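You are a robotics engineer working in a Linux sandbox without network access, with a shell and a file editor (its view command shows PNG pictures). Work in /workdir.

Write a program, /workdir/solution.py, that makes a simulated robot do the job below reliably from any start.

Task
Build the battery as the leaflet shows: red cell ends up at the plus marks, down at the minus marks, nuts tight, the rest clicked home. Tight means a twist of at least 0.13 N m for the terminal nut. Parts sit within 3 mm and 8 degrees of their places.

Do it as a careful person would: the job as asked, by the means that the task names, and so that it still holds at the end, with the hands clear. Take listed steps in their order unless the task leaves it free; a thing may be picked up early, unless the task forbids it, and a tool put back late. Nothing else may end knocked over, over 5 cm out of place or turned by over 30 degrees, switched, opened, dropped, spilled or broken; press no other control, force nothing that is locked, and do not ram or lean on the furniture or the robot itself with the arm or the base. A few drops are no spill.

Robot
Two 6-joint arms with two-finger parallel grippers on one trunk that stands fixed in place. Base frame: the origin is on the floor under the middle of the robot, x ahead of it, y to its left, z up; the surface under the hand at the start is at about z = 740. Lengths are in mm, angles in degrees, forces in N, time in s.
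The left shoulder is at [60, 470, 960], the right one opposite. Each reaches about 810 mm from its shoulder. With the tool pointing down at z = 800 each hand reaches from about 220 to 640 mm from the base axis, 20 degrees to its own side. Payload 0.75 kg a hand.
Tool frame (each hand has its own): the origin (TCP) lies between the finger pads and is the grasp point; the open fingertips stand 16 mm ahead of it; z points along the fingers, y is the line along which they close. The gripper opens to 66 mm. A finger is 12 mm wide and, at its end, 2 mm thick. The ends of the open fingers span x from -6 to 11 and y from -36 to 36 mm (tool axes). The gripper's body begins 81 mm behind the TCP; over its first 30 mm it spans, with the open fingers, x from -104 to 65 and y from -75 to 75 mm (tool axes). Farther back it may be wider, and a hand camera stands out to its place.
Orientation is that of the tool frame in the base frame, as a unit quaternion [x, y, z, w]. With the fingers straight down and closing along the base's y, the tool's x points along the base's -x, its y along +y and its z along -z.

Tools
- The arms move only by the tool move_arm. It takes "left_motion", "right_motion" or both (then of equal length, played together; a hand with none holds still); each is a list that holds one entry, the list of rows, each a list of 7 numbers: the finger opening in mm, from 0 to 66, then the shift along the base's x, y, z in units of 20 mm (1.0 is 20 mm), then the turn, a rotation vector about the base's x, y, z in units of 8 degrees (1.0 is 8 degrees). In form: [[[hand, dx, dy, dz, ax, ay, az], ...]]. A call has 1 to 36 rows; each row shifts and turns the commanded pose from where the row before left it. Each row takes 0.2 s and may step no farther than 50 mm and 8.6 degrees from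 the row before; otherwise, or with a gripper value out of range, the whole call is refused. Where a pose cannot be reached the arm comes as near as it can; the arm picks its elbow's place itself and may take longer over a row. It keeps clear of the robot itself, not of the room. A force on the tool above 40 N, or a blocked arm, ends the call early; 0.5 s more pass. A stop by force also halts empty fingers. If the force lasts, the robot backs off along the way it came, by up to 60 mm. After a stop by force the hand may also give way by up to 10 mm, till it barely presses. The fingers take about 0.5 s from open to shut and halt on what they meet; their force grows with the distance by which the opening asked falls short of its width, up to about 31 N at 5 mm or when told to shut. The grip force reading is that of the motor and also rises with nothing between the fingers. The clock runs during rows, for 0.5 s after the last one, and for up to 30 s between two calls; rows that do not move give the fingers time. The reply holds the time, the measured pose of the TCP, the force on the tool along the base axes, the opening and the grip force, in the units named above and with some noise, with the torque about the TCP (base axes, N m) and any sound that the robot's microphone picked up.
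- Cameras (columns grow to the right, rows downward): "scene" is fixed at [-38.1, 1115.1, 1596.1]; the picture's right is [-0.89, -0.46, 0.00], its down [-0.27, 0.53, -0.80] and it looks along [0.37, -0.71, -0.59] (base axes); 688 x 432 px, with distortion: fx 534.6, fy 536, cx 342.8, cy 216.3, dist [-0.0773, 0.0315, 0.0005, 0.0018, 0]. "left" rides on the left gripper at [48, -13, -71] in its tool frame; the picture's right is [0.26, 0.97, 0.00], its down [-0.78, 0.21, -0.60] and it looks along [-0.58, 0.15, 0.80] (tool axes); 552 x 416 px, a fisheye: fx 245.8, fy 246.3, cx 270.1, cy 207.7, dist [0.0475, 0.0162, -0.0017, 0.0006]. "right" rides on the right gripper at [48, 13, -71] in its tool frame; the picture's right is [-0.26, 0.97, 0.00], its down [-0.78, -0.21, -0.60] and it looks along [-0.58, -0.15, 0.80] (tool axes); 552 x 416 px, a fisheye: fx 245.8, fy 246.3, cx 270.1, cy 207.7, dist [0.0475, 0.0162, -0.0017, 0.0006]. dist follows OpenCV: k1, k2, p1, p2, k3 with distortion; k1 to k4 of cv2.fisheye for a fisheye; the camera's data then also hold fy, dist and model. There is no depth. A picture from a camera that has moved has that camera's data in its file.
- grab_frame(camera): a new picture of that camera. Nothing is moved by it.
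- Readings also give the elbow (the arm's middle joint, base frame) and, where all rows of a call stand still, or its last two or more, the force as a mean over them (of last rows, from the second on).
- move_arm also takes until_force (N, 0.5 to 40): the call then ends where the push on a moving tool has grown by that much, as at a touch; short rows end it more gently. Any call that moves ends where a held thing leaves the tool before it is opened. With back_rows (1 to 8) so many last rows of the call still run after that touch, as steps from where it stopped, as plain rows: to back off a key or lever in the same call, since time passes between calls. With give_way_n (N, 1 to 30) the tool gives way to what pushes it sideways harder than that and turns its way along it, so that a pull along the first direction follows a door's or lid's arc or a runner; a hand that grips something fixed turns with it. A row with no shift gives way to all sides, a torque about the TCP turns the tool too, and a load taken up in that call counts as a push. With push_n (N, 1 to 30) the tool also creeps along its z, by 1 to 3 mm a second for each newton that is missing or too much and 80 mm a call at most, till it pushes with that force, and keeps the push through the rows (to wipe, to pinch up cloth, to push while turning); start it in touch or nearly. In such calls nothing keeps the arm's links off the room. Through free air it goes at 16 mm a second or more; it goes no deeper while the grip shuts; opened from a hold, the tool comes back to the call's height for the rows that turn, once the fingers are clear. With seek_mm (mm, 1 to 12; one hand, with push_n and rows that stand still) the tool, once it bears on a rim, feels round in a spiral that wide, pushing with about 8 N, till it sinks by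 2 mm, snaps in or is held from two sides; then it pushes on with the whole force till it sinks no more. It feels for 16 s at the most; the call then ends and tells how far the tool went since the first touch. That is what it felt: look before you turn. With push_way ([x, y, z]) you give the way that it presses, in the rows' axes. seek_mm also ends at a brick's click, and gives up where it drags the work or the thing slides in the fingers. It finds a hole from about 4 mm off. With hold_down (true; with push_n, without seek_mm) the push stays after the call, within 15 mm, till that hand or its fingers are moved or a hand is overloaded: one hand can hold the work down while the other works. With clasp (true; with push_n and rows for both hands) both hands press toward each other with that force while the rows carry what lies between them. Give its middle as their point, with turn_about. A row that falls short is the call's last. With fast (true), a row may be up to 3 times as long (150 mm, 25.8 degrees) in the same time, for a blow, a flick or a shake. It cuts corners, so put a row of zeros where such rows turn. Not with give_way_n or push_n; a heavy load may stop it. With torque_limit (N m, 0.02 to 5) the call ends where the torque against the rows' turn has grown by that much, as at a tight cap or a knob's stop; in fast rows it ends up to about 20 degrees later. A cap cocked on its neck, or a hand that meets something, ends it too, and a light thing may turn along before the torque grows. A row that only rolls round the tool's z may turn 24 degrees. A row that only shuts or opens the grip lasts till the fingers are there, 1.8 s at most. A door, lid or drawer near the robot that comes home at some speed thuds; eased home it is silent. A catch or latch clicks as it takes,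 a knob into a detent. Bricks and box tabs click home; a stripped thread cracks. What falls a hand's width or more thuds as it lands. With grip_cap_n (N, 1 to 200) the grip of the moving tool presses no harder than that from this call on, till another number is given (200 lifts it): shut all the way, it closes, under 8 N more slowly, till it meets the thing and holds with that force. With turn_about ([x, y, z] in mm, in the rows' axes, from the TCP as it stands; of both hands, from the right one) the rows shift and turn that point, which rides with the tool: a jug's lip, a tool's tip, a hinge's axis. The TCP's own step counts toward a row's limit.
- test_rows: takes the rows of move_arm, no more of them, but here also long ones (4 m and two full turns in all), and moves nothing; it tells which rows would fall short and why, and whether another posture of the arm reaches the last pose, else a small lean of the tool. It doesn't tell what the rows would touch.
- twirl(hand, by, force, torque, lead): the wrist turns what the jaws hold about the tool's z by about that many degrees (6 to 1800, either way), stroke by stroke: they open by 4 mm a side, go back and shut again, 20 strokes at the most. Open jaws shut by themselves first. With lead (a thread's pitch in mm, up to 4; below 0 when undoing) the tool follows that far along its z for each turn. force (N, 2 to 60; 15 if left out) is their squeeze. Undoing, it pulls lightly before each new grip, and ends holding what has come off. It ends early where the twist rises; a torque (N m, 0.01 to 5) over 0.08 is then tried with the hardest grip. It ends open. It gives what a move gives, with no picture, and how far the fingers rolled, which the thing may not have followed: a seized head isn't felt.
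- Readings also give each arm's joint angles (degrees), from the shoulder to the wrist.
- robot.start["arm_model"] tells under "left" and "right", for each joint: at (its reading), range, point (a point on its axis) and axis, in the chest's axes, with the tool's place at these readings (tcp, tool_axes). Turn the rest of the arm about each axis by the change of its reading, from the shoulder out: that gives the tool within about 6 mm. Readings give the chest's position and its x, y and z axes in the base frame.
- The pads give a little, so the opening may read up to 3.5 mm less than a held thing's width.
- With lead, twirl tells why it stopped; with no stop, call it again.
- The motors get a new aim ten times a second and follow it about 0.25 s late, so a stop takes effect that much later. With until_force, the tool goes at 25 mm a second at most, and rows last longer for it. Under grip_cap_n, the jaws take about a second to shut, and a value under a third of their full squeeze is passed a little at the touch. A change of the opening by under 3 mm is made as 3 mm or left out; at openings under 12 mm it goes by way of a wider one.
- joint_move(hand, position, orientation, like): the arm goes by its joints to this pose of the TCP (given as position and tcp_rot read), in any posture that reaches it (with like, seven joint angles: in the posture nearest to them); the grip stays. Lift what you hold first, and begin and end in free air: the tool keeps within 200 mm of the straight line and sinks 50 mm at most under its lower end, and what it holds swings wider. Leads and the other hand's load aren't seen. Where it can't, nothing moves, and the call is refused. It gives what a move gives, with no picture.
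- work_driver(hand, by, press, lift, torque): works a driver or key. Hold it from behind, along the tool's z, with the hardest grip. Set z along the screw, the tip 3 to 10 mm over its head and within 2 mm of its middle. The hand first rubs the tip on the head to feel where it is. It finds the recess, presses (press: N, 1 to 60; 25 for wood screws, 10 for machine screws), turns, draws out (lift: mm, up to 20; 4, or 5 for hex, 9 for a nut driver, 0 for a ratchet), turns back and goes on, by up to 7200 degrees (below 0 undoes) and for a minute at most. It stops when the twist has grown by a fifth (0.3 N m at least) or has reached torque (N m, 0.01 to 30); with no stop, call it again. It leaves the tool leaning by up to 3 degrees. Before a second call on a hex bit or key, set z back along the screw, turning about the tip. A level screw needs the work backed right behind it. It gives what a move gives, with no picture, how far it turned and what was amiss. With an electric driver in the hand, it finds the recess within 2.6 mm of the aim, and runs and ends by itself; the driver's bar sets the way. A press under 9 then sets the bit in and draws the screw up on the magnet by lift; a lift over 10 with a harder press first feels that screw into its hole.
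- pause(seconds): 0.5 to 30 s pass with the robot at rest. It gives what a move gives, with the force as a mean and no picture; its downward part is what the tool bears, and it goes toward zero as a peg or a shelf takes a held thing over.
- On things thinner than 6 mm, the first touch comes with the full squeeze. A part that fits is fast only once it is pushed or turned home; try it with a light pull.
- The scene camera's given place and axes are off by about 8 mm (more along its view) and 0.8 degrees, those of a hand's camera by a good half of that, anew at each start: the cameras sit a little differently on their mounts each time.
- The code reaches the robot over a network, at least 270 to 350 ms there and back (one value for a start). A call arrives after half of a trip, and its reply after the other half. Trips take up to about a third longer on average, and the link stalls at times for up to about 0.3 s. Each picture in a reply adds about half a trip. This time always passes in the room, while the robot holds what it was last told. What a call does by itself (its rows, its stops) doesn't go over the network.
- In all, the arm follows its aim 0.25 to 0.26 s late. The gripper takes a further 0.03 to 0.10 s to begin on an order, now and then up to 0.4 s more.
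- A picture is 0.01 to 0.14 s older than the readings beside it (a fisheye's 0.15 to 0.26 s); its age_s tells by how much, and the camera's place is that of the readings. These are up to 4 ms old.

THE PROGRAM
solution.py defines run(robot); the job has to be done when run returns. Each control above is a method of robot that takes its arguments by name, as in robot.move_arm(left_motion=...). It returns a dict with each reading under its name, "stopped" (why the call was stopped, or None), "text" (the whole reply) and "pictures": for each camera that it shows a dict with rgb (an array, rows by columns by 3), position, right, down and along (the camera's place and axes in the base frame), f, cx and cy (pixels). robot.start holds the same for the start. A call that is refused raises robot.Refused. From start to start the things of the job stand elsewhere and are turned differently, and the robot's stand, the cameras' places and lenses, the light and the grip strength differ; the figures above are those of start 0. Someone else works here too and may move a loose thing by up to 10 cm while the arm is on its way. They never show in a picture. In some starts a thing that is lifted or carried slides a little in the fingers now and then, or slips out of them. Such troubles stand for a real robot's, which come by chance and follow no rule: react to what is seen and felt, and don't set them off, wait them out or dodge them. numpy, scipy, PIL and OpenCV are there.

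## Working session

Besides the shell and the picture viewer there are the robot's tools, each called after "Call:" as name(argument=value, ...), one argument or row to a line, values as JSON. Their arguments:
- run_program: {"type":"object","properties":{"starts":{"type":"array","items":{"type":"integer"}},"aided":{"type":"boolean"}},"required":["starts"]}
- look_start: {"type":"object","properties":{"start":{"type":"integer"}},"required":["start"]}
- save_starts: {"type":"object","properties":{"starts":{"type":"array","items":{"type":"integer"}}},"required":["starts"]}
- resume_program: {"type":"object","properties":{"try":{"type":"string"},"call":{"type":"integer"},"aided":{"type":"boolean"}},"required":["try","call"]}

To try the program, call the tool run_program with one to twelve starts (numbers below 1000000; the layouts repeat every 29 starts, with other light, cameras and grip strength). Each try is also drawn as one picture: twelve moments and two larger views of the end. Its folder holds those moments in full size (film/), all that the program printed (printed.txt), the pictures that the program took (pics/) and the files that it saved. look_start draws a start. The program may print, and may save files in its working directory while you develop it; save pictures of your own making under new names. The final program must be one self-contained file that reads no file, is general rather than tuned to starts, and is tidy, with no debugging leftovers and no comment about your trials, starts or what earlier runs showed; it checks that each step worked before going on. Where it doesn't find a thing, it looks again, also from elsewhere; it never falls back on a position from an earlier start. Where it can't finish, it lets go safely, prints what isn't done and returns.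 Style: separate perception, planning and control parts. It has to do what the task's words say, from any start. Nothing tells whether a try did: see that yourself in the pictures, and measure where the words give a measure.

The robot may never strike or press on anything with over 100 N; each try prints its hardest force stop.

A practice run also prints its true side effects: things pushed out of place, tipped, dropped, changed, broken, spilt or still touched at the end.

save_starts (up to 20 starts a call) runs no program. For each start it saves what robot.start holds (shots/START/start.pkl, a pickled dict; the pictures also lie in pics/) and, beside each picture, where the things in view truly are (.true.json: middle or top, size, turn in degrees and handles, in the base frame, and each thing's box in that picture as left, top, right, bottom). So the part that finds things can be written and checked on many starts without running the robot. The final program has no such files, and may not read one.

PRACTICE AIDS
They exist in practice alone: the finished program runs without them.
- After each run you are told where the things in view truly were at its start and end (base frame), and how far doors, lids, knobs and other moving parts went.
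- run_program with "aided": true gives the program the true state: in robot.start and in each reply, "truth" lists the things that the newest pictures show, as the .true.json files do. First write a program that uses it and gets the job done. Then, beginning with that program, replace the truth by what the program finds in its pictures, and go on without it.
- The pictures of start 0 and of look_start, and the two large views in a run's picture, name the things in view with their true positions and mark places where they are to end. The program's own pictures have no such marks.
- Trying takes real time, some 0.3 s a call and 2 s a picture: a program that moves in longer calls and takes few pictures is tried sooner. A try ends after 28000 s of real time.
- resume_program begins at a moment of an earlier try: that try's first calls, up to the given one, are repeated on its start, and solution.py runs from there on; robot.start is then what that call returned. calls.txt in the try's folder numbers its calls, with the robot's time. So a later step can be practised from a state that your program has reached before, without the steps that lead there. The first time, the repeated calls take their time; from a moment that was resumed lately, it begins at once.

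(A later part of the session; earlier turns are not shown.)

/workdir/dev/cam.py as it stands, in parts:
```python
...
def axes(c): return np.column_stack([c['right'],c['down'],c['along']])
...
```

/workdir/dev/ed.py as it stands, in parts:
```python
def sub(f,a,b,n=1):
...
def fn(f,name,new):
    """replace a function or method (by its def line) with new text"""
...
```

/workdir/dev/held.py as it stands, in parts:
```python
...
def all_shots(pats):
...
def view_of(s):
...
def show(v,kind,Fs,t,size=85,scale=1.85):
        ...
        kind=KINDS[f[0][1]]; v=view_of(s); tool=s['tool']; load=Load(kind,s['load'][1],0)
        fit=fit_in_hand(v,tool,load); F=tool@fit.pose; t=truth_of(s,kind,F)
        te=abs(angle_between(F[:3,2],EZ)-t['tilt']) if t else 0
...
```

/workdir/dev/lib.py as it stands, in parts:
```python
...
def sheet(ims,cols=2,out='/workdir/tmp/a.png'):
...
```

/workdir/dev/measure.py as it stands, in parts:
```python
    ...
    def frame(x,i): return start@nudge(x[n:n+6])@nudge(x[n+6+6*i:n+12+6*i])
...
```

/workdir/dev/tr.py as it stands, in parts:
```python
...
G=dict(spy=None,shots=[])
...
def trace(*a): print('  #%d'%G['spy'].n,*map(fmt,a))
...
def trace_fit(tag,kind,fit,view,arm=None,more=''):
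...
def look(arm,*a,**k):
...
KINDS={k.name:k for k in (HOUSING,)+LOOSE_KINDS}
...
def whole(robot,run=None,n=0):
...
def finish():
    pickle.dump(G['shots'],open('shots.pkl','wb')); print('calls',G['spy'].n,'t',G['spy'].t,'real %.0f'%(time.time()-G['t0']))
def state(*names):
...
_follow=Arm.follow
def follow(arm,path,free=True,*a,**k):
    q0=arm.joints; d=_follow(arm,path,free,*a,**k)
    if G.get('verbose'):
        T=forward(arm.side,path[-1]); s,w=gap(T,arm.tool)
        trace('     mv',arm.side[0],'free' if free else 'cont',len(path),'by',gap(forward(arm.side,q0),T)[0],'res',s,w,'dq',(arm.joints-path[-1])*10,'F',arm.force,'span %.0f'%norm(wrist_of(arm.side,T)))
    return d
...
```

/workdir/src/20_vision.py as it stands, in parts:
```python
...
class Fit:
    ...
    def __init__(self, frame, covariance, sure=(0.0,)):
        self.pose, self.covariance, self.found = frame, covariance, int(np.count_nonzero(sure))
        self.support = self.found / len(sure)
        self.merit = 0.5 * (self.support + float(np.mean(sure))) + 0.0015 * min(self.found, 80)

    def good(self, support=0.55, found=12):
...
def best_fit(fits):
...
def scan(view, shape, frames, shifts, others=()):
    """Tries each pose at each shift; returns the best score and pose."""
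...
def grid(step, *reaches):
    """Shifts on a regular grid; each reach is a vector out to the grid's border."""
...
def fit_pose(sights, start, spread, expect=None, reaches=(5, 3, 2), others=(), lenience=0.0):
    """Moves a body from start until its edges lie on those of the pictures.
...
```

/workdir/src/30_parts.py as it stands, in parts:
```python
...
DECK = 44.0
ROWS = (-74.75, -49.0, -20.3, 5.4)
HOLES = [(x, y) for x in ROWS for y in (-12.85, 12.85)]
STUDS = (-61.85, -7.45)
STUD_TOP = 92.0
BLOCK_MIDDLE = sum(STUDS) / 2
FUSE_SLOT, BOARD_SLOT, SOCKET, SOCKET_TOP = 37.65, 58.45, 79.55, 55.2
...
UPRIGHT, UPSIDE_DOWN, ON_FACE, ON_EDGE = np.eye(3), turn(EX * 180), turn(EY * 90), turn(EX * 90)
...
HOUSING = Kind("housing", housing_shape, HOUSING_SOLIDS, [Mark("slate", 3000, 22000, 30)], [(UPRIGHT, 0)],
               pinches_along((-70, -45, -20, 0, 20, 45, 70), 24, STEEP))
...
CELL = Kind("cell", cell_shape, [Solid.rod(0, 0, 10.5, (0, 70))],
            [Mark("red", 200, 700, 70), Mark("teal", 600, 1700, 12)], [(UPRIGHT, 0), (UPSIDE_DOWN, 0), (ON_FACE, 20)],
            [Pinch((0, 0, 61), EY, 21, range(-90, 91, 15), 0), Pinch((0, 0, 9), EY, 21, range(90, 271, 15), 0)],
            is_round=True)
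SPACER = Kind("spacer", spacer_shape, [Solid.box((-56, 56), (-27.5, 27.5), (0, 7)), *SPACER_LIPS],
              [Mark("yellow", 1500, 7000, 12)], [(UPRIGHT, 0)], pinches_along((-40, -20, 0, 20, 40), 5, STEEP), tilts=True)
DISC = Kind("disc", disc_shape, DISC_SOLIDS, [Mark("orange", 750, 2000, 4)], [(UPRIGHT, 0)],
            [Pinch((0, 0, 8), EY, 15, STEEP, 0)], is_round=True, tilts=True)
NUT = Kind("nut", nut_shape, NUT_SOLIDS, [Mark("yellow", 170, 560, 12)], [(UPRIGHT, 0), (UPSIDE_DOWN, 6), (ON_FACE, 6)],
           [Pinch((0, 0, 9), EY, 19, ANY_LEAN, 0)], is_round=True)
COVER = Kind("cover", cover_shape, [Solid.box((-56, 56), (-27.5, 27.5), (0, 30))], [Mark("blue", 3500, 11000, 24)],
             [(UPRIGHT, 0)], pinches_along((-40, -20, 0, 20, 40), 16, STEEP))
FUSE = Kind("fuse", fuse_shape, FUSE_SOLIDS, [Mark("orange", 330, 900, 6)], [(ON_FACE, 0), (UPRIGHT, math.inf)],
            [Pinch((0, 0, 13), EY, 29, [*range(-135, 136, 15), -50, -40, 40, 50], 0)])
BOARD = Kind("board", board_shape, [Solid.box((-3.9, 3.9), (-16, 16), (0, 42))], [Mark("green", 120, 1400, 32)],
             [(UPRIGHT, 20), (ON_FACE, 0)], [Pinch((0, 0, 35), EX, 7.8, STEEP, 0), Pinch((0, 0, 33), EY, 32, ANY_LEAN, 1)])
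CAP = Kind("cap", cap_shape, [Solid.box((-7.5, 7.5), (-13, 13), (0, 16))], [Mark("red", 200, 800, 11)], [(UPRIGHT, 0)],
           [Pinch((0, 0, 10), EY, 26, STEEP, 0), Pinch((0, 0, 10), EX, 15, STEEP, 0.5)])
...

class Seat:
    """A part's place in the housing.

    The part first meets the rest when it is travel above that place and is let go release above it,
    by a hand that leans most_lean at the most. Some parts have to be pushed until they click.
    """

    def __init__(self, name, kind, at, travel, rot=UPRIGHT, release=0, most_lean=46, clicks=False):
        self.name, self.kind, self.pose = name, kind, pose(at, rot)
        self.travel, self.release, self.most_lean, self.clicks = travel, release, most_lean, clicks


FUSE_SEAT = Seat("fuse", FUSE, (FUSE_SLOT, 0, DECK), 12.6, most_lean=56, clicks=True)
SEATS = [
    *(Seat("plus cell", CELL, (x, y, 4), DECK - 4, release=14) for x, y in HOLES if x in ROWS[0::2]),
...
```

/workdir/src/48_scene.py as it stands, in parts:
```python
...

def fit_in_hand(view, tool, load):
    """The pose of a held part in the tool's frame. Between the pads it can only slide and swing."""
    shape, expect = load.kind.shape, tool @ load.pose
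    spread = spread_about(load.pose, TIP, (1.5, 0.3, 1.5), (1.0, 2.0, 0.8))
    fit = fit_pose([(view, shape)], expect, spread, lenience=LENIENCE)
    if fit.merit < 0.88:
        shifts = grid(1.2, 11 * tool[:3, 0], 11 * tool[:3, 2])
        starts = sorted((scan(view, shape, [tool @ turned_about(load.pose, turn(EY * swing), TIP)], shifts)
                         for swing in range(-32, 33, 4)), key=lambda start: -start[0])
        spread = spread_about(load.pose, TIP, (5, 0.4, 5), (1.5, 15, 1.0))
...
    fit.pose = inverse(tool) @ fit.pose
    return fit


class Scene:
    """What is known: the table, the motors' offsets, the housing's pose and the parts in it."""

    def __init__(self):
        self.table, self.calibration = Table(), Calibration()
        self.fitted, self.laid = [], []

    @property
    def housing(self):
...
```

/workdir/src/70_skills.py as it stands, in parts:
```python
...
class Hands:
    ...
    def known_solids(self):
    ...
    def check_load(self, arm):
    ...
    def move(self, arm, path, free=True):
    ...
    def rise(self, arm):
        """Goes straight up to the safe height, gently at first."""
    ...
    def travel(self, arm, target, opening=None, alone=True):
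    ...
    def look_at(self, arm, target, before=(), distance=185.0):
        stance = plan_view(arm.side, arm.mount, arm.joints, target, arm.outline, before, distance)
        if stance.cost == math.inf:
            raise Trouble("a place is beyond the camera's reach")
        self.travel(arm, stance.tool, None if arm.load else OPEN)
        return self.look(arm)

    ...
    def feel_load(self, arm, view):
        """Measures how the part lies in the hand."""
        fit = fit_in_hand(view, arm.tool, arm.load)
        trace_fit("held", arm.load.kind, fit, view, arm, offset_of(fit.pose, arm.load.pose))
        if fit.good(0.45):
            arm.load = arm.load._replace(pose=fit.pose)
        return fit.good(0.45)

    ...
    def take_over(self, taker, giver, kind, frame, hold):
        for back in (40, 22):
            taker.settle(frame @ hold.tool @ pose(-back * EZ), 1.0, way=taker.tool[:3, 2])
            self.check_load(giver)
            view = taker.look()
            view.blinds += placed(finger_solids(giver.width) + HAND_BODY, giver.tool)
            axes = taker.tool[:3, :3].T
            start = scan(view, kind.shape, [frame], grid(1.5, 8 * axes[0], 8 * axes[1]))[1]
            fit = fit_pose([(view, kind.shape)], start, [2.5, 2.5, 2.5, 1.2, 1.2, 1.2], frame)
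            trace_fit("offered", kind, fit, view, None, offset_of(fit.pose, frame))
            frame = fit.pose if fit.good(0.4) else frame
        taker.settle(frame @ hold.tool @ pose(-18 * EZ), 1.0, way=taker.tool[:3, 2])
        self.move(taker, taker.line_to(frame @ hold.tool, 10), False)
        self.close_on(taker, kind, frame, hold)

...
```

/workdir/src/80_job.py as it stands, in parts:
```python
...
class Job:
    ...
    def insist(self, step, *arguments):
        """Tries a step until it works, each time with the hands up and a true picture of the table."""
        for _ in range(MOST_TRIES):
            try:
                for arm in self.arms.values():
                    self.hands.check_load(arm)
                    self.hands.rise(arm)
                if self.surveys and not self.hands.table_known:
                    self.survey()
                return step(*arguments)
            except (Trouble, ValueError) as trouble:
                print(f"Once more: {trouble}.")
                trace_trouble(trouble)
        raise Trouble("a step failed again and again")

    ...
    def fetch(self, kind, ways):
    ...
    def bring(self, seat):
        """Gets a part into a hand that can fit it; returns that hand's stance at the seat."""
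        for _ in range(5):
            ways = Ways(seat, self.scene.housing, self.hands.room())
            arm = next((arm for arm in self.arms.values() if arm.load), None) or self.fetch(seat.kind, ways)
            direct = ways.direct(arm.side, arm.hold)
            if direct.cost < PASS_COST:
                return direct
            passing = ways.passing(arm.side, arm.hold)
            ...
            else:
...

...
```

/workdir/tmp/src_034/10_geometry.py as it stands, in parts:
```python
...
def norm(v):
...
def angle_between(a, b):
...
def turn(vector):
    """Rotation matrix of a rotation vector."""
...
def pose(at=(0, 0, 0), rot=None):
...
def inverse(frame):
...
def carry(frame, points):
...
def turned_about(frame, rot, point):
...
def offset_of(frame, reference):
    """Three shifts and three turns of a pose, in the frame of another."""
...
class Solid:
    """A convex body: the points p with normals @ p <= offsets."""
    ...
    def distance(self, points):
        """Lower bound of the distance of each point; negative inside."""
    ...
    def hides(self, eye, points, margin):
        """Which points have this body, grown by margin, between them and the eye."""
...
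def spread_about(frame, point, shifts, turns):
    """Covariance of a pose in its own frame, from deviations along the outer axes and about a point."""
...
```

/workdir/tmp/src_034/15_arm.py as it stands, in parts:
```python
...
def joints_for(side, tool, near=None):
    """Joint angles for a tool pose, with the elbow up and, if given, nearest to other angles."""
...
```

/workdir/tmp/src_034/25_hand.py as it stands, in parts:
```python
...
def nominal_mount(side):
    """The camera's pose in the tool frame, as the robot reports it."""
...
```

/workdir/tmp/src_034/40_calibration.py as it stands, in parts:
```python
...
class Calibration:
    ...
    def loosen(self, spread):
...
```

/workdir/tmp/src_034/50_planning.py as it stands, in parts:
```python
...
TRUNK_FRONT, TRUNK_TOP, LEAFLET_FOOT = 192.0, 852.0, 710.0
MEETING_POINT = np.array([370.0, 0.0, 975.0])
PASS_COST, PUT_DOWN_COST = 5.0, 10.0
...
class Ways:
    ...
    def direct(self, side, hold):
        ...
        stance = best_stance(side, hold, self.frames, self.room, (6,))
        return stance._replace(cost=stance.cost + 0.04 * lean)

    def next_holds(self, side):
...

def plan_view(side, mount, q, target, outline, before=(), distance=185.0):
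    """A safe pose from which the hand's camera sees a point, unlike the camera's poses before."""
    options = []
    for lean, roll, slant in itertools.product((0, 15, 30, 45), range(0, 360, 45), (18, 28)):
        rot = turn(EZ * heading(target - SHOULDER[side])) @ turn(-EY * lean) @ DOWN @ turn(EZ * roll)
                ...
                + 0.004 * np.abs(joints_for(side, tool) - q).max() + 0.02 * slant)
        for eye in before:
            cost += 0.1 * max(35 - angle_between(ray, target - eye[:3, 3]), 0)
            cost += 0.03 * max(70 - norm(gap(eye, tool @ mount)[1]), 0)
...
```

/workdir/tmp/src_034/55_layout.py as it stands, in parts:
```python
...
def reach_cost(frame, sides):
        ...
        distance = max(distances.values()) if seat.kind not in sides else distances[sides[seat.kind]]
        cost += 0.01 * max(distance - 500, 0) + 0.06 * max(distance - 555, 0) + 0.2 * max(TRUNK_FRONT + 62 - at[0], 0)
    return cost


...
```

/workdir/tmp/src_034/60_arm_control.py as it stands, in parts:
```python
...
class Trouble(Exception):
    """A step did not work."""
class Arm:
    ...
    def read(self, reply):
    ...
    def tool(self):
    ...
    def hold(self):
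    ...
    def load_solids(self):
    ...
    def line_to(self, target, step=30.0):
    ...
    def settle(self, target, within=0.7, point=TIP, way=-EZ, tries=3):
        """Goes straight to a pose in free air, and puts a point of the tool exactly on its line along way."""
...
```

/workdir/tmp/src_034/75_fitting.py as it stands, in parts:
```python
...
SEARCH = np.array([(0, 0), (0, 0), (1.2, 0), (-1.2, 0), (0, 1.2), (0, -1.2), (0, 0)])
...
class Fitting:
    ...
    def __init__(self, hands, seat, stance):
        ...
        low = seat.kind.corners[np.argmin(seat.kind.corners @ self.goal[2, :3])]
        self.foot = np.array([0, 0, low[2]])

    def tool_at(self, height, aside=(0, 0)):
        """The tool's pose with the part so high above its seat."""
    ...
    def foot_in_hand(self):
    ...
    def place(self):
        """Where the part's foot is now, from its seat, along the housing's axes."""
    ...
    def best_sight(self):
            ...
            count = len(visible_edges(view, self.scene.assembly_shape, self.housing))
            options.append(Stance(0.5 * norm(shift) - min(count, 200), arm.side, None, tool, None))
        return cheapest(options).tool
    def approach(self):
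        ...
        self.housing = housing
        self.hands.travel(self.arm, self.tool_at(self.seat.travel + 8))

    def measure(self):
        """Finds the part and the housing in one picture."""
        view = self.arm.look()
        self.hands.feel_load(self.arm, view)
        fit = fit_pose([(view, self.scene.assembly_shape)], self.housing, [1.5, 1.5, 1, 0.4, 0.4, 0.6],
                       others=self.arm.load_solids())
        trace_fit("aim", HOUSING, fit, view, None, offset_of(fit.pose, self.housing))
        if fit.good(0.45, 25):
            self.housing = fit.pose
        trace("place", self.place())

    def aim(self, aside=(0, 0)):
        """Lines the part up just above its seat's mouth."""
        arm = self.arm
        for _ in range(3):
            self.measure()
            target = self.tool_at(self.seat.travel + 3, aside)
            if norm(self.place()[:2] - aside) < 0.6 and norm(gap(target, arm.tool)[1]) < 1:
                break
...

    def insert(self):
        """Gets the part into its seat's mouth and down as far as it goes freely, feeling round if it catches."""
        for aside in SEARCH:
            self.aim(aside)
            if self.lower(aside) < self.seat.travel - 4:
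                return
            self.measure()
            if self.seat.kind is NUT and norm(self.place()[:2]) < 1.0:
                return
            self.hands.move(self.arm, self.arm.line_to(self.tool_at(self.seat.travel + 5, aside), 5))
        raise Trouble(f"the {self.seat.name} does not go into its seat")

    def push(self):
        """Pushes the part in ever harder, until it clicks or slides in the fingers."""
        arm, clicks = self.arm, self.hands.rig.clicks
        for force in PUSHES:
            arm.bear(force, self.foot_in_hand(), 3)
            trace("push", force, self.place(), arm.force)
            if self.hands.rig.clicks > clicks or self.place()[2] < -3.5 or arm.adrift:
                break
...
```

View /workdir/tmp/a.png

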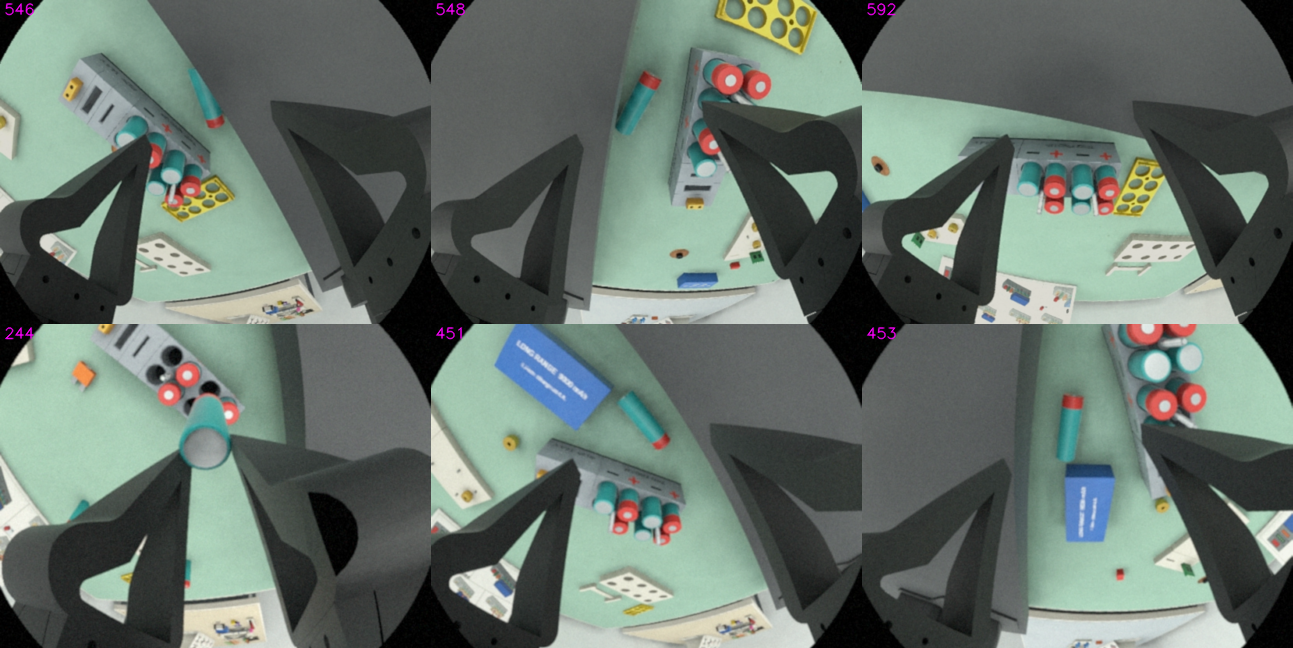

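```bash
cd /workdir/dev && python3 - <<'E'
from ed import *
# --- perception
fn('48_','fit_in_hand','''
def fit_in_hand(view, tool, load):
    """The pose of a held part in the tool's frame. Between the pads it can only slide and swing."""
    shape, expect = load.kind.shape, tool @ load.pose
    spread = spread_about(load.pose, TIP, (1.5, 0.3, 1.5), (1.0, 2.0, 0.8))
    fit = fit_pose([(view, shape)], expect, spread, lenience=LENIENCE)
    shifts = grid(1.2, 11 * tool[:3, 0], 11 * tool[:3, 2])
    for enough, reach in ((0.88, 32), (0.55, 92)):
        if fit.merit < enough:
            starts = sorted((scan(view, shape, [tool @ turned_about(load.pose, turn(EY * swing), TIP)], shifts)
                             for swing in range(-reach, reach + 1, 4)), key=lambda start: -start[0])
            spread = spread_about(load.pose, TIP, (5, 0.4, 5), (1.5, reach / 2, 1.0))
            slid = best_fit(fit_pose([(view, shape)], start, spread, expect, lenience=LENIENCE) for _, start in starts[:4])
            fit = slid if slid.good(0.7) and slid.merit > fit.merit + 0.06 else fit
    fit.pose = inverse(tool) @ fit.pose
    return fit


def fit_offered(view, kind, frame, tool):
    """The pose of a part that the other hand holds out in front of this tool."""
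    start = scan(view, kind.shape, [frame], grid(1.2, 10 * tool[:3, 0], 10 * tool[:3, 1]))[1]
    return fit_pose([(view, kind.shape)], start, [3, 3, 3, 1.2, 1.2, 1.2], frame, lenience=LENIENCE)
''')
sub('70_','''            axes = taker.tool[:3, :3].T
            start = scan(view, kind.shape, [frame], grid(1.5, 8 * axes[0], 8 * axes[1]))[1]
            fit = fit_pose([(view, kind.shape)], start, [2.5, 2.5, 2.5, 1.2, 1.2, 1.2], frame)
''','''            fit = fit_offered(view, kind, frame, taker.tool)
''')
sub('70_','frame = fit.pose if fit.good(0.4) else frame','frame = fit.pose if fit.good(0.6) else frame')
sub('70_','''        if fit.good(0.45):
            arm.load = arm.load._replace(pose=fit.pose)
        return fit.good(0.45)''','''        if fit.good(0.6):
            arm.load = arm.load._replace(pose=fit.pose)
        return fit.good(0.6)''')
# --- views that nothing known blocks
sub('50_','def plan_view(side, mount, q, target, outline, before=(), distance=185.0):','def plan_view(side, mount, q, target, outline, solids, before, distance):')
sub('50_','''    """A safe pose from which the hand's camera sees a point, unlike the camera's poses before."""
    options = []
''','''    """A safe pose from which the hand's camera sees a point past the solids, unlike the camera's poses before."""
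    options, around = [], target + grid(20, 20 * EX, 20 * EY)
    solids = [solid for solid in solids + [TRUNK] if solid.distance(target) > 12]
''')
sub('50_','''        for eye in before:
''','''        if cost < math.inf:
            cost += 8 * np.mean(np.any([solid.hides(carry(tool, mount[:3, 3]), around, 0) for solid in solids], 0))
        for eye in before:
''')
sub('50_','''MEETING_POINT =''','''TRUNK = Solid.box((-100, TRUNK_FRONT - 20), (-400, 400), (0, TRUNK_TOP - 20))
MEETING_POINT =''')
sub('70_','arm.outline, before, distance)','arm.outline, self.known_solids(), before, distance)')
# --- holds in which the camera sees the part end-on tell nothing of its tilt
sub('50_','''        return stance._replace(cost=stance.cost + 0.04 * lean)
''','''        cost = stance.cost + 0.04 * lean
        if self.seat.kind is CELL:
            sight = angle_between(carry(hold.tool, nominal_mount(side)[:3, 3]) - CELL.middle, self.seat.pose[2, :3])
            cost += 0.7 * max(17 - sight, 0)
        return stance._replace(cost=cost)
''')
sub('55_','''        cost += 0.01 * max(distance - 500, 0) + 0.06 * max(distance - 555, 0) + 0.2 * max(TRUNK_FRONT + 62 - at[0], 0)
''','''        cost += 0.01 * max(distance - 500, 0) + 0.06 * max(distance - 555, 0)
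        cost += 0.2 * max(TRUNK_FRONT + 62 - at[0], 0) + 0.008 * max(TRUNK_FRONT + 120 - at[0], 0)
''')
# --- seats
fn('30_','Seat','''
class Seat:
    """A part's place in the housing.

    The part first meets the rest when it is travel above that place, and it is safely in below caught.
    It is let go release above it, by a hand that leans most_lean at the most. Some parts have to be
    pushed until they click.
    """

    def __init__(self, name, kind, at, travel, caught, rot=UPRIGHT, release=0, most_lean=46, clicks=False):
        self.name, self.kind, self.pose = name, kind, pose(at, rot)
        self.travel, self.caught, self.release = travel, caught, release
        self.most_lean, self.clicks = most_lean, clicks
''')
s=open('/workdir/src/30_parts.py').read(); s=s[:s.index('FUSE_SEAT =')]+'''FUSE_SEAT = Seat("fuse", FUSE, (FUSE_SLOT, 0, DECK), 12.6, 8.5, most_lean=56, clicks=True)
SEATS = [
    *(Seat("plus cell", CELL, (x, y, 4), DECK - 4, 25, release=14) for x, y in HOLES if x in ROWS[0::2]),
    *(Seat("minus cell", CELL, (x, y, 74), DECK - 4, 25, UPSIDE_DOWN, 14) for x, y in HOLES if x in ROWS[1::2]),
    Seat("spacer", SPACER, (BLOCK_MIDDLE, 0, 64), STUD_TOP - 64, 16),
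    *(Seat("disc", DISC, (x, 0, 74), STUD_TOP - 74, 11) for x in STUDS),
    *(Seat("nut", NUT, (x, 0, 85), STUD_TOP - 85, 3, most_lean=4) for x in STUDS),
    Seat("cover", COVER, (BLOCK_MIDDLE, 0, 72), 27, 6, clicks=True),
    FUSE_SEAT,
    Seat("board", BOARD, (BOARD_SLOT, 0, 26), DECK - 26, 14, clicks=True),
    Seat("cap", CAP, (SOCKET, 0, DECK), SOCKET_TOP - DECK, 7, clicks=True),
]


'''; open('/workdir/src/30_parts.py','w').write(s)
# --- fitting
sub('75_','''        self.foot = np.array([0, 0, low[2]])
''','''        self.foot = np.array([0, 0, low[2]])
        self.top = STUD_TOP + 2 if seat.kind is CELL else seat.travel + 10
''')
sub('75_','''            options.append(Stance(0.5 * norm(shift) - min(count, 200), arm.side, None, tool, None))''','''            cost = 0.5 * norm(shift) - min(count, 200) + 1.5 * max(TRUNK_FRONT + 90 - tool[0, 3], 0)
            options.append(Stance(cost, arm.side, None, tool, None))''')
sub('75_','self.hands.travel(self.arm, self.tool_at(self.seat.travel + 8))','self.hands.travel(self.arm, self.tool_at(self.top))')
fn('75_','measure','''
    def measure(self):
        """Finds the part and the housing in one picture."""
        view = self.arm.look()
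        seen = self.hands.feel_load(self.arm, view)
        fit = fit_pose([(view, self.scene.assembly_shape)], self.housing, [1.5, 1.5, 1, 0.4, 0.4, 0.6],
                       others=self.arm.load_solids())
        trace_fit("aim", HOUSING, fit, view, None, offset_of(fit.pose, self.housing))
        if fit.good(0.45, 25):
            self.housing = fit.pose
        elif fit.expected > 60:
            raise Trouble("the housing is no longer where it was")
        trace("place", self.place())
        swing = angle_between(self.tool_at(0)[:3, 2], self.stance.tool[:3, 2])
        self.unseen = 0 if seen else self.unseen + 1
        if swing > min(12, self.seat.most_lean + 2) or self.unseen > 2:
            raise Trouble(f"the {self.seat.name} has swung in the fingers")
''')
sub('75_','''        self.top =''','''        self.unseen = 0
        self.top =''')
sub('20_','''        self.support = self.found / len(sure)
''','''        self.expected, self.support = len(sure), self.found / len(sure)
''')
fn('75_','aim','''
    def aim(self, height, within, aside=(0, 0)):
        """Lines the part up at a height above its seat."""
        arm = self.arm
        for _ in range(3):
            self.measure()
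            target = self.tool_at(height, aside)
            if norm(self.place()[:2] - aside) < within and norm(gap(target, arm.tool)[1]) < 0.5 + within:
                break
            arm.settle(target, within, self.foot_in_hand())
            self.hands.check_load(arm)
''')
fn('75_','lower','''
    def lower(self, depth, aside=(0, 0), patience=3):
        """Lowers the part stage by stage until it is at a height or stalls; returns its height then.

        It is only pressed if it stalls where it should go on.
        """
        arm, stalls = self.arm, 0
        while stalls < patience and self.place()[2] > depth + 1.5:
            height = self.place()[2]
            goal = max(height - (3 if stalls else 7 if patience > 1 else 12), depth - 1.5)
            arm.follow(arm.line_to(self.tool_at(goal, aside), 5), False, 0, -3.5 * stalls * EZ, self.foot_in_hand())
            self.hands.check_load(arm)
            trace("lower", goal, self.place(), "F", arm.force)
            stalls = stalls + 1 if self.place()[2] > height - min(0.4 * (height - goal), 4) else 0
            if stalls and self.place()[2] > self.seat.travel - 3 and norm(self.place()[:2]) > 2:
                break
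        self.scene.calibration.loosen(1.5)
        return self.place()[2]

    def back_up(self, height):
        self.hands.move(self.arm, self.arm.line_to(self.tool_at(height), 5))
''')
fn('75_','insert','''
    def insert(self):
        """Gets the part into its seat's mouth and down as far as it goes freely, feeling round if it catches."""
        seat = self.seat
        for aside in SEARCH:
            if self.place()[2] > seat.travel + 20:
                self.aim(self.top, 2.0)
                if self.lower(seat.travel + 7, patience=1) > seat.travel + 12:
                    self.back_up(self.top)
                    continue
            self.aim(seat.travel + 4, 0.8, aside)
            if self.lower(seat.release, aside) < seat.caught:
                return
            self.measure()
            if seat.kind is NUT and norm(self.place()[:2]) + 0.6 * max(self.place()[2] - NUT_START, -1) < 1.4:
                return
            self.back_up(seat.travel + 6)
        raise Trouble(f"the {seat.name} does not go into its seat")
''')
s=open('/workdir/src/75_fitting.py').read().replace('\n\n\n\n    def','\n\n    def'); open('/workdir/src/75_fitting.py','w').write(s)
sub('80_','''            arm = next((arm for arm in self.arms.values() if arm.load), None) or self.fetch(seat.kind, ways)
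''','''            arm = next((arm for arm in self.arms.values() if arm.load), None) or self.fetch(seat.kind, ways)
''')
sub('80_','''                    self.hands.rise(arm)
                if self.surveys''','''                    self.hands.rise(arm)
                    if arm.load:
                        self.hands.feel_load(arm, arm.look())
                if self.surveys''')
sub('/workdir/dev/tr.py','''    q0=arm.joints; d=_follow(arm,path,free,*a,**k)
''','''    q0=arm.joints; m0=arm.motors; c0=joints_for(arm.side,arm.aim,m0); d=_follow(arm,path,free,*a,**k)
    G.setdefault('moves',[]).append(dict(side=arm.side,free=free,done=d,n=G['spy'].n,before=m0,c0=c0,path=np.array(path[-6:])-arm.offsets,cmd=joints_for(arm.side,arm.aim,arm.motors),after=arm.motors,bias=arm.bias,strain=arm.strain,load=arm.load and arm.load.kind.name,F=arm.force))
''')
sub('/workdir/dev/tr.py','''    pickle.dump(G['shots']''','''    pickle.dump(G.get('moves'),open('moves.pkl','wb')); pickle.dump(G['shots']''')
E
cat > ../tmp/off.py <<'E'
import sys; sys.path.insert(0,'/workdir/dev')
from held import *
ims=[]; rng=np.random.default_rng(0); sup=[]
for r,i,s in all_shots(['034']):
    f=[f for f in s.get('fits',[]) if f[0]=='offered']
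    if not f: continue
    kind=KINDS[f[0][1]]; v=view_of(s); fit=fit_offered(v,kind,f[0][2],s['tool']); sup.append((round(fit.support,2),round(f[0][3],2)))
    if fit.support<.75 and len(ims)<8: ims.append(show(v,kind,[f[0][2],fit.pose],'%s %d %.2f'%(r[9:],i,fit.support)))
print(sorted(sup)); sheet(ims,4)
E
python3 ../tmp/off.py
```

```text
[(0.77, 0.78), (0.77, 0.81), (0.78, 0.25), (0.78, 0.3), (0.79, 0.6), (0.8, 0.22), (0.8, 0.31), (0.8, 0.33), (0.8, 0.59), (0.81, 0.25), (0.81, 0.26), (0.82, 0.21), (0.83, 0.27), (0.85, 0.2), (0.85, 0.25), (0.85, 0.36), (0.85, 0.49), (0.86, 0.25), (0.86, 0.58), (0.87, 0.57), (0.87, 0.6), (0.88, 0.64), (0.88, 0.67), (0.89, 0.71), (0.91, 0.51), (0.91, 0.57), (0.91, 0.66), (0.93, 0.54), (0.93, 0.58), (0.94, 0.26), (0.94, 0.5), (0.94, 0.51), (0.95, 0.64), (0.98, 0.53)]Traceback (most recent call last):
  File "/workdir/dev/../tmp/off.py", line 9, in <module>
    print(sorted(sup)); sheet(ims,4)
                        ~~~~~^^^^^^^
  File "/workdir/dev/lib.py", line 19, in sheet
    h=max(i.shape[0] for i in ims); w=max(i.shape[1] for i in ims)
ValueError: max() iterable argument is empty
```

```bash
cd /workdir && cat > solution.py <<'EOF'
import sys; sys.path.insert(0,'/workdir/dev')
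import tr
def run(robot): tr.whole(robot)
EOF
wc -l src/*.py dev/*.py && cat src/00_head.py src/10_geometry.py src/15_arm.py
```

```text
    15 src/00_head.py
   156 src/10_geometry.py
    93 src/15_arm.py
   394 src/20_vision.py
    71 src/25_hand.py
   182 src/30_parts.py
    55 src/40_calibration.py
   101 src/45_survey.py
   117 src/48_scene.py
   279 src/50_planning.py
    91 src/55_layout.py
   205 src/60_arm_control.py
   307 src/70_skills.py
   137 src/75_fitting.py
   100 src/77_screwing.py
   276 src/80_job.py
    18 dev/cam.py
    24 dev/e_fric.py
    13 dev/ed.py
    90 dev/ex.py
    45 dev/held.py
    50 dev/lib.py
    35 dev/measure.py
    12 dev/mont.py
    14 dev/pl.py
    15 dev/sup.py
   116 dev/tr.py
    52 dev/x.py
  3063 total
"""Builds the long-range battery of the leaflet with two arms, guided by the hand cameras."""

import collections
import contextlib
import copy
import functools
import itertools
import math
import re

import cv2
import numpy as np
from scipy.spatial import ConvexHull
from scipy.spatial.transform import Rotation

# ======================================================================================
# GEOMETRY: poses are 4 x 4 matrices, lengths are in mm, angles in degrees
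# ======================================================================================

TABLE = 740.0
EX, EY, EZ = np.eye(3)
DOWN = np.diag([-1.0, 1.0, -1.0])
SIDES = ("left", "right")


def norm(v):
    return float(np.linalg.norm(v))


def unit(v):
    v = np.asarray(v, float)
    return v / np.maximum(np.linalg.norm(v, axis=-1, keepdims=True), 1e-12)


def wrap(angle, period=360.0):
    return (angle + period / 2) % period - period / 2


def heading(v):
    return math.degrees(math.atan2(v[1], v[0]))


def bearing(angle):
    return np.array([math.cos(math.radians(angle)), math.sin(math.radians(angle)), 0.0])


def angle_between(a, b):
    return math.degrees(math.acos(np.clip(unit(a) @ unit(b), -1, 1)))


def turn(vector):
    """Rotation matrix of a rotation vector."""
    return cv2.Rodrigues(np.radians(np.asarray(vector, float)))[0]


def turn_vector(rot):
    return Rotation.from_matrix(rot).as_rotvec(degrees=True)


def turn_onto(a, b):
    """The smallest rotation that takes direction a to direction b."""
    axis = np.cross(unit(a), unit(b))
    return turn(unit(axis if norm(axis) > 1e-9 else np.cross(a, [0.3, 0.5, 0.8])) * angle_between(a, b))


def pose(at=(0, 0, 0), rot=None):
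    frame = np.eye(4)
    frame[:3, 3] = at
    if rot is not None:
        frame[:3, :3] = rot
    return frame


def flat_pose(at, yaw):
    return pose(at, turn(EZ * yaw))


def inverse(frame):
    return pose(-frame[:3, :3].T @ frame[:3, 3], frame[:3, :3].T)


def carry(frame, points):
    return np.asarray(points, float) @ frame[:3, :3].T + frame[:3, 3]


def shifted(frame, by):
    return pose(frame[:3, 3] + by, frame[:3, :3])


def turned_about(frame, rot, point):
    return pose(point + rot @ (frame[:3, 3] - point), rot @ frame[:3, :3])


def gap(a, b):
    """Shift and turn, in the outer frame, that take pose a to pose b."""
    return b[:3, 3] - a[:3, 3], turn_vector(b[:3, :3] @ a[:3, :3].T)


def offset_of(frame, reference):
    """Three shifts and three turns of a pose, in the frame of another."""
    offset = inverse(reference) @ frame
    return np.r_[offset[:3, 3], turn_vector(offset[:3, :3])]


def blend(a, b, share):
    shift, spin = gap(a, b)
    return pose(a[:3, 3] + shift * share, turn(spin * share) @ a[:3, :3])


def nudge(step):
    """Small pose from three shifts and three turns."""
    return pose(step[:3], turn(step[3:]))


class Solid:
    """A convex body: the points p with normals @ p <= offsets."""

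    def __init__(self, normals, offsets, corners):
        self.normals, self.offsets, self.corners = normals, offsets, corners
        self.middle = corners.mean(0)
        self.radius = np.linalg.norm(corners - self.middle, axis=1).max()

    @classmethod
    def hull(cls, corners):
        corners = np.asarray(corners, float)
        planes = np.unique(np.round(ConvexHull(corners).equations, 5), axis=0)
        return cls(planes[:, :3], -planes[:, 3], corners)

    @classmethod
    def box(cls, xs, ys, zs):
        return cls.hull(list(itertools.product(xs, ys, zs)))

    @classmethod
    def rod(cls, x, y, radius, zs):
        return cls.hull([bearing(a) * radius + [x, y, z] for a in range(0, 360, 30) for z in zs])

    def moved(self, frame):
        normals = self.normals @ frame[:3, :3].T
        return Solid(normals, self.offsets + normals @ frame[:3, 3], carry(frame, self.corners))

    def distance(self, points):
        """Lower bound of the distance of each point; negative inside."""
        return (points @ self.normals.T - self.offsets).max(-1)

    def hides(self, eye, points, margin):
        """Which points have this body, grown by margin, between them and the eye."""
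        room = self.offsets + margin - self.normals @ eye
        rate = (points - eye) @ self.normals.T
        rate = np.where(np.abs(rate) < 1e-9, 1e-9, rate)
        hit = room / rate
        enter = np.where(rate < 0, hit, 0.0).max(1)
        leave = np.where(rate > 0, hit, 1.0).min(1)
        return enter < np.minimum(leave, 1.0)


def placed(solids, frame):
    return [solid.moved(frame) for solid in solids]


def distance_to(solids, points):
    return np.min([solid.distance(points) for solid in solids] + [np.full(len(points), 1e3)], 0)


def spread_about(frame, point, shifts, turns):
    """Covariance of a pose in its own frame, from deviations along the outer axes and about a point."""
    swing = np.eye(6)
    swing[:3, 3:] = np.radians(np.cross(np.eye(3), frame[:3, 3] - point)).T
    swing = np.kron(np.eye(2), frame[:3, :3].T) @ swing
    return swing @ np.diag(np.r_[shifts, turns]**2.0) @ swing.T


# ======================================================================================
# GEOMETRY: the arm. Joints: waist, shoulder, elbow, forearm roll, wrist pitch, wrist roll
# ======================================================================================

SIGN = {"left": 1, "right": -1}
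SHOULDER = {side: np.array([60.0, 470.0 * SIGN[side], 960.0]) for side in SIDES}
UPPER_ARM, FOREARM, HAND_LENGTH, ELBOW_OFFSET = 305.9, 300.0, 199.7, 11.24
LONGEST_SPAN = 601.0
JOINT_LOW = np.array([-175.0, -104.0, 2.0, -175.0, -105.0, -175.0])
JOINT_HIGH = np.array([175.0, 70.0, 178.0, 175.0, 126.0, 175.0])


def arm_frames(side, q):
    """Pose of the tool, and a point on and the direction of each joint's axis."""
    rot = turn(EZ * q[0])
    elbow = SHOULDER[side] + rot @ turn(EY * (q[1] + ELBOW_OFFSET)) @ EZ * UPPER_ARM
    hinge = rot @ EY
    rot = rot @ turn(EY * (q[1] + q[2]))
    wrist, forearm = elbow + rot @ EZ * FOREARM, rot @ EZ
    rot = rot @ turn(EZ * q[3])
    pitch = rot @ EY
    rot = rot @ turn(EY * q[4]) @ turn(EZ * q[5])
    points = np.array([SHOULDER[side], SHOULDER[side], elbow, wrist, wrist, wrist])
    return pose(wrist + rot @ EZ * HAND_LENGTH, rot), points, np.array([EZ, hinge, hinge, forearm, pitch, rot @ EZ])


def forward(side, q):
    return arm_frames(side, q)[0]


def jacobian(side, q):
    """Shift of the TCP and turn of the tool for one degree of each joint."""
    tool, points, axes = arm_frames(side, q)
    return np.vstack([np.radians(np.cross(axes, tool[:3, 3] - points)).T, axes.T])


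def wrist_of(side, tool):
    """From the shoulder to the wrist."""
    return tool[:3, 3] - tool[:3, 2] * HAND_LENGTH - SHOULDER[side]


def within_reach(side, tool):
    """The pose itself, or drawn level toward the shoulder until the arm can take it."""
    wrist = wrist_of(side, tool)
    excess = norm(wrist[:2]) - math.sqrt(LONGEST_SPAN**2 - wrist[2]**2)
    return shifted(tool, -max(excess, 0) * bearing(heading(wrist)))


def joints_for(side, tool, near=None):
    """Joint angles for a tool pose, with the elbow up and, if given, nearest to other angles."""
    wrist = wrist_of(side, tool)
    span = np.clip(norm(wrist), 50, UPPER_ARM + FOREARM - 1e-3)
    upper = math.degrees(math.atan2(math.hypot(wrist[0], wrist[1]), wrist[2])
                         - math.acos((UPPER_ARM**2 + span**2 - FOREARM**2) / (2 * UPPER_ARM * span)))
    bend = math.degrees(math.acos((span**2 - UPPER_ARM**2 - FOREARM**2) / (2 * UPPER_ARM * FOREARM)))
    rest = (turn(EZ * heading(wrist)) @ turn(EY * (upper + bend))).T @ tool[:3, :3]
    q = np.array([heading(wrist), upper - ELBOW_OFFSET, bend + ELBOW_OFFSET, heading(rest[:2, 2]),
                  math.degrees(math.acos(np.clip(rest[2, 2], -1, 1))), heading([-rest[2, 0], rest[2, 1]])])
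    if near is not None:
        flipped = q * [1, 1, 1, 1, -1, 1] + [0, 0, 0, 180, 0, 180]
        q = min((near + wrap(option - near) for option in (q, flipped)), key=lambda option: norm(option - near))
    return q


def within_limits(q, margin):
    return bool(((q > JOINT_LOW + margin) & (q < JOINT_HIGH - margin)).all())


def eased(count):
    """Shares of a way for about so many rows, the last of them ever shorter."""
    steps = np.cumsum([1.0] * (count - 1) + ([0.6, 0.3, 0.1] if count > 1 else [1.0]))
    return steps / steps[-1]


def straight_path(side, q, target, step=30.0):
    """Joint angles along the straight way of the tool to a pose."""
    start, path = forward(side, q), []
    shift, spin = gap(start, target)
    count = max(1, math.ceil(norm(shift) / step), math.ceil(norm(spin) / 7.0))
    for share in eased(count):
        q = joints_for(side, within_reach(side, blend(start, target, share)), q)
        path.append(q)
    return path


def joint_path(side, q, goal, step=40.0):
    """Joint angles along the straight way in joint space, close enough for one row each."""
    fine = [forward(side, q + (goal - q) * share) for share in np.linspace(0, 1, 9)]
    gaps = [gap(a, b) for a, b in zip(fine, fine[1:])]
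    count = math.ceil(8 * max(max(norm(shift) / step, norm(spin) / 7.5) for shift, spin in gaps) + 1e-6)
    return [q + (goal - q) * share for share in eased(count)]
```

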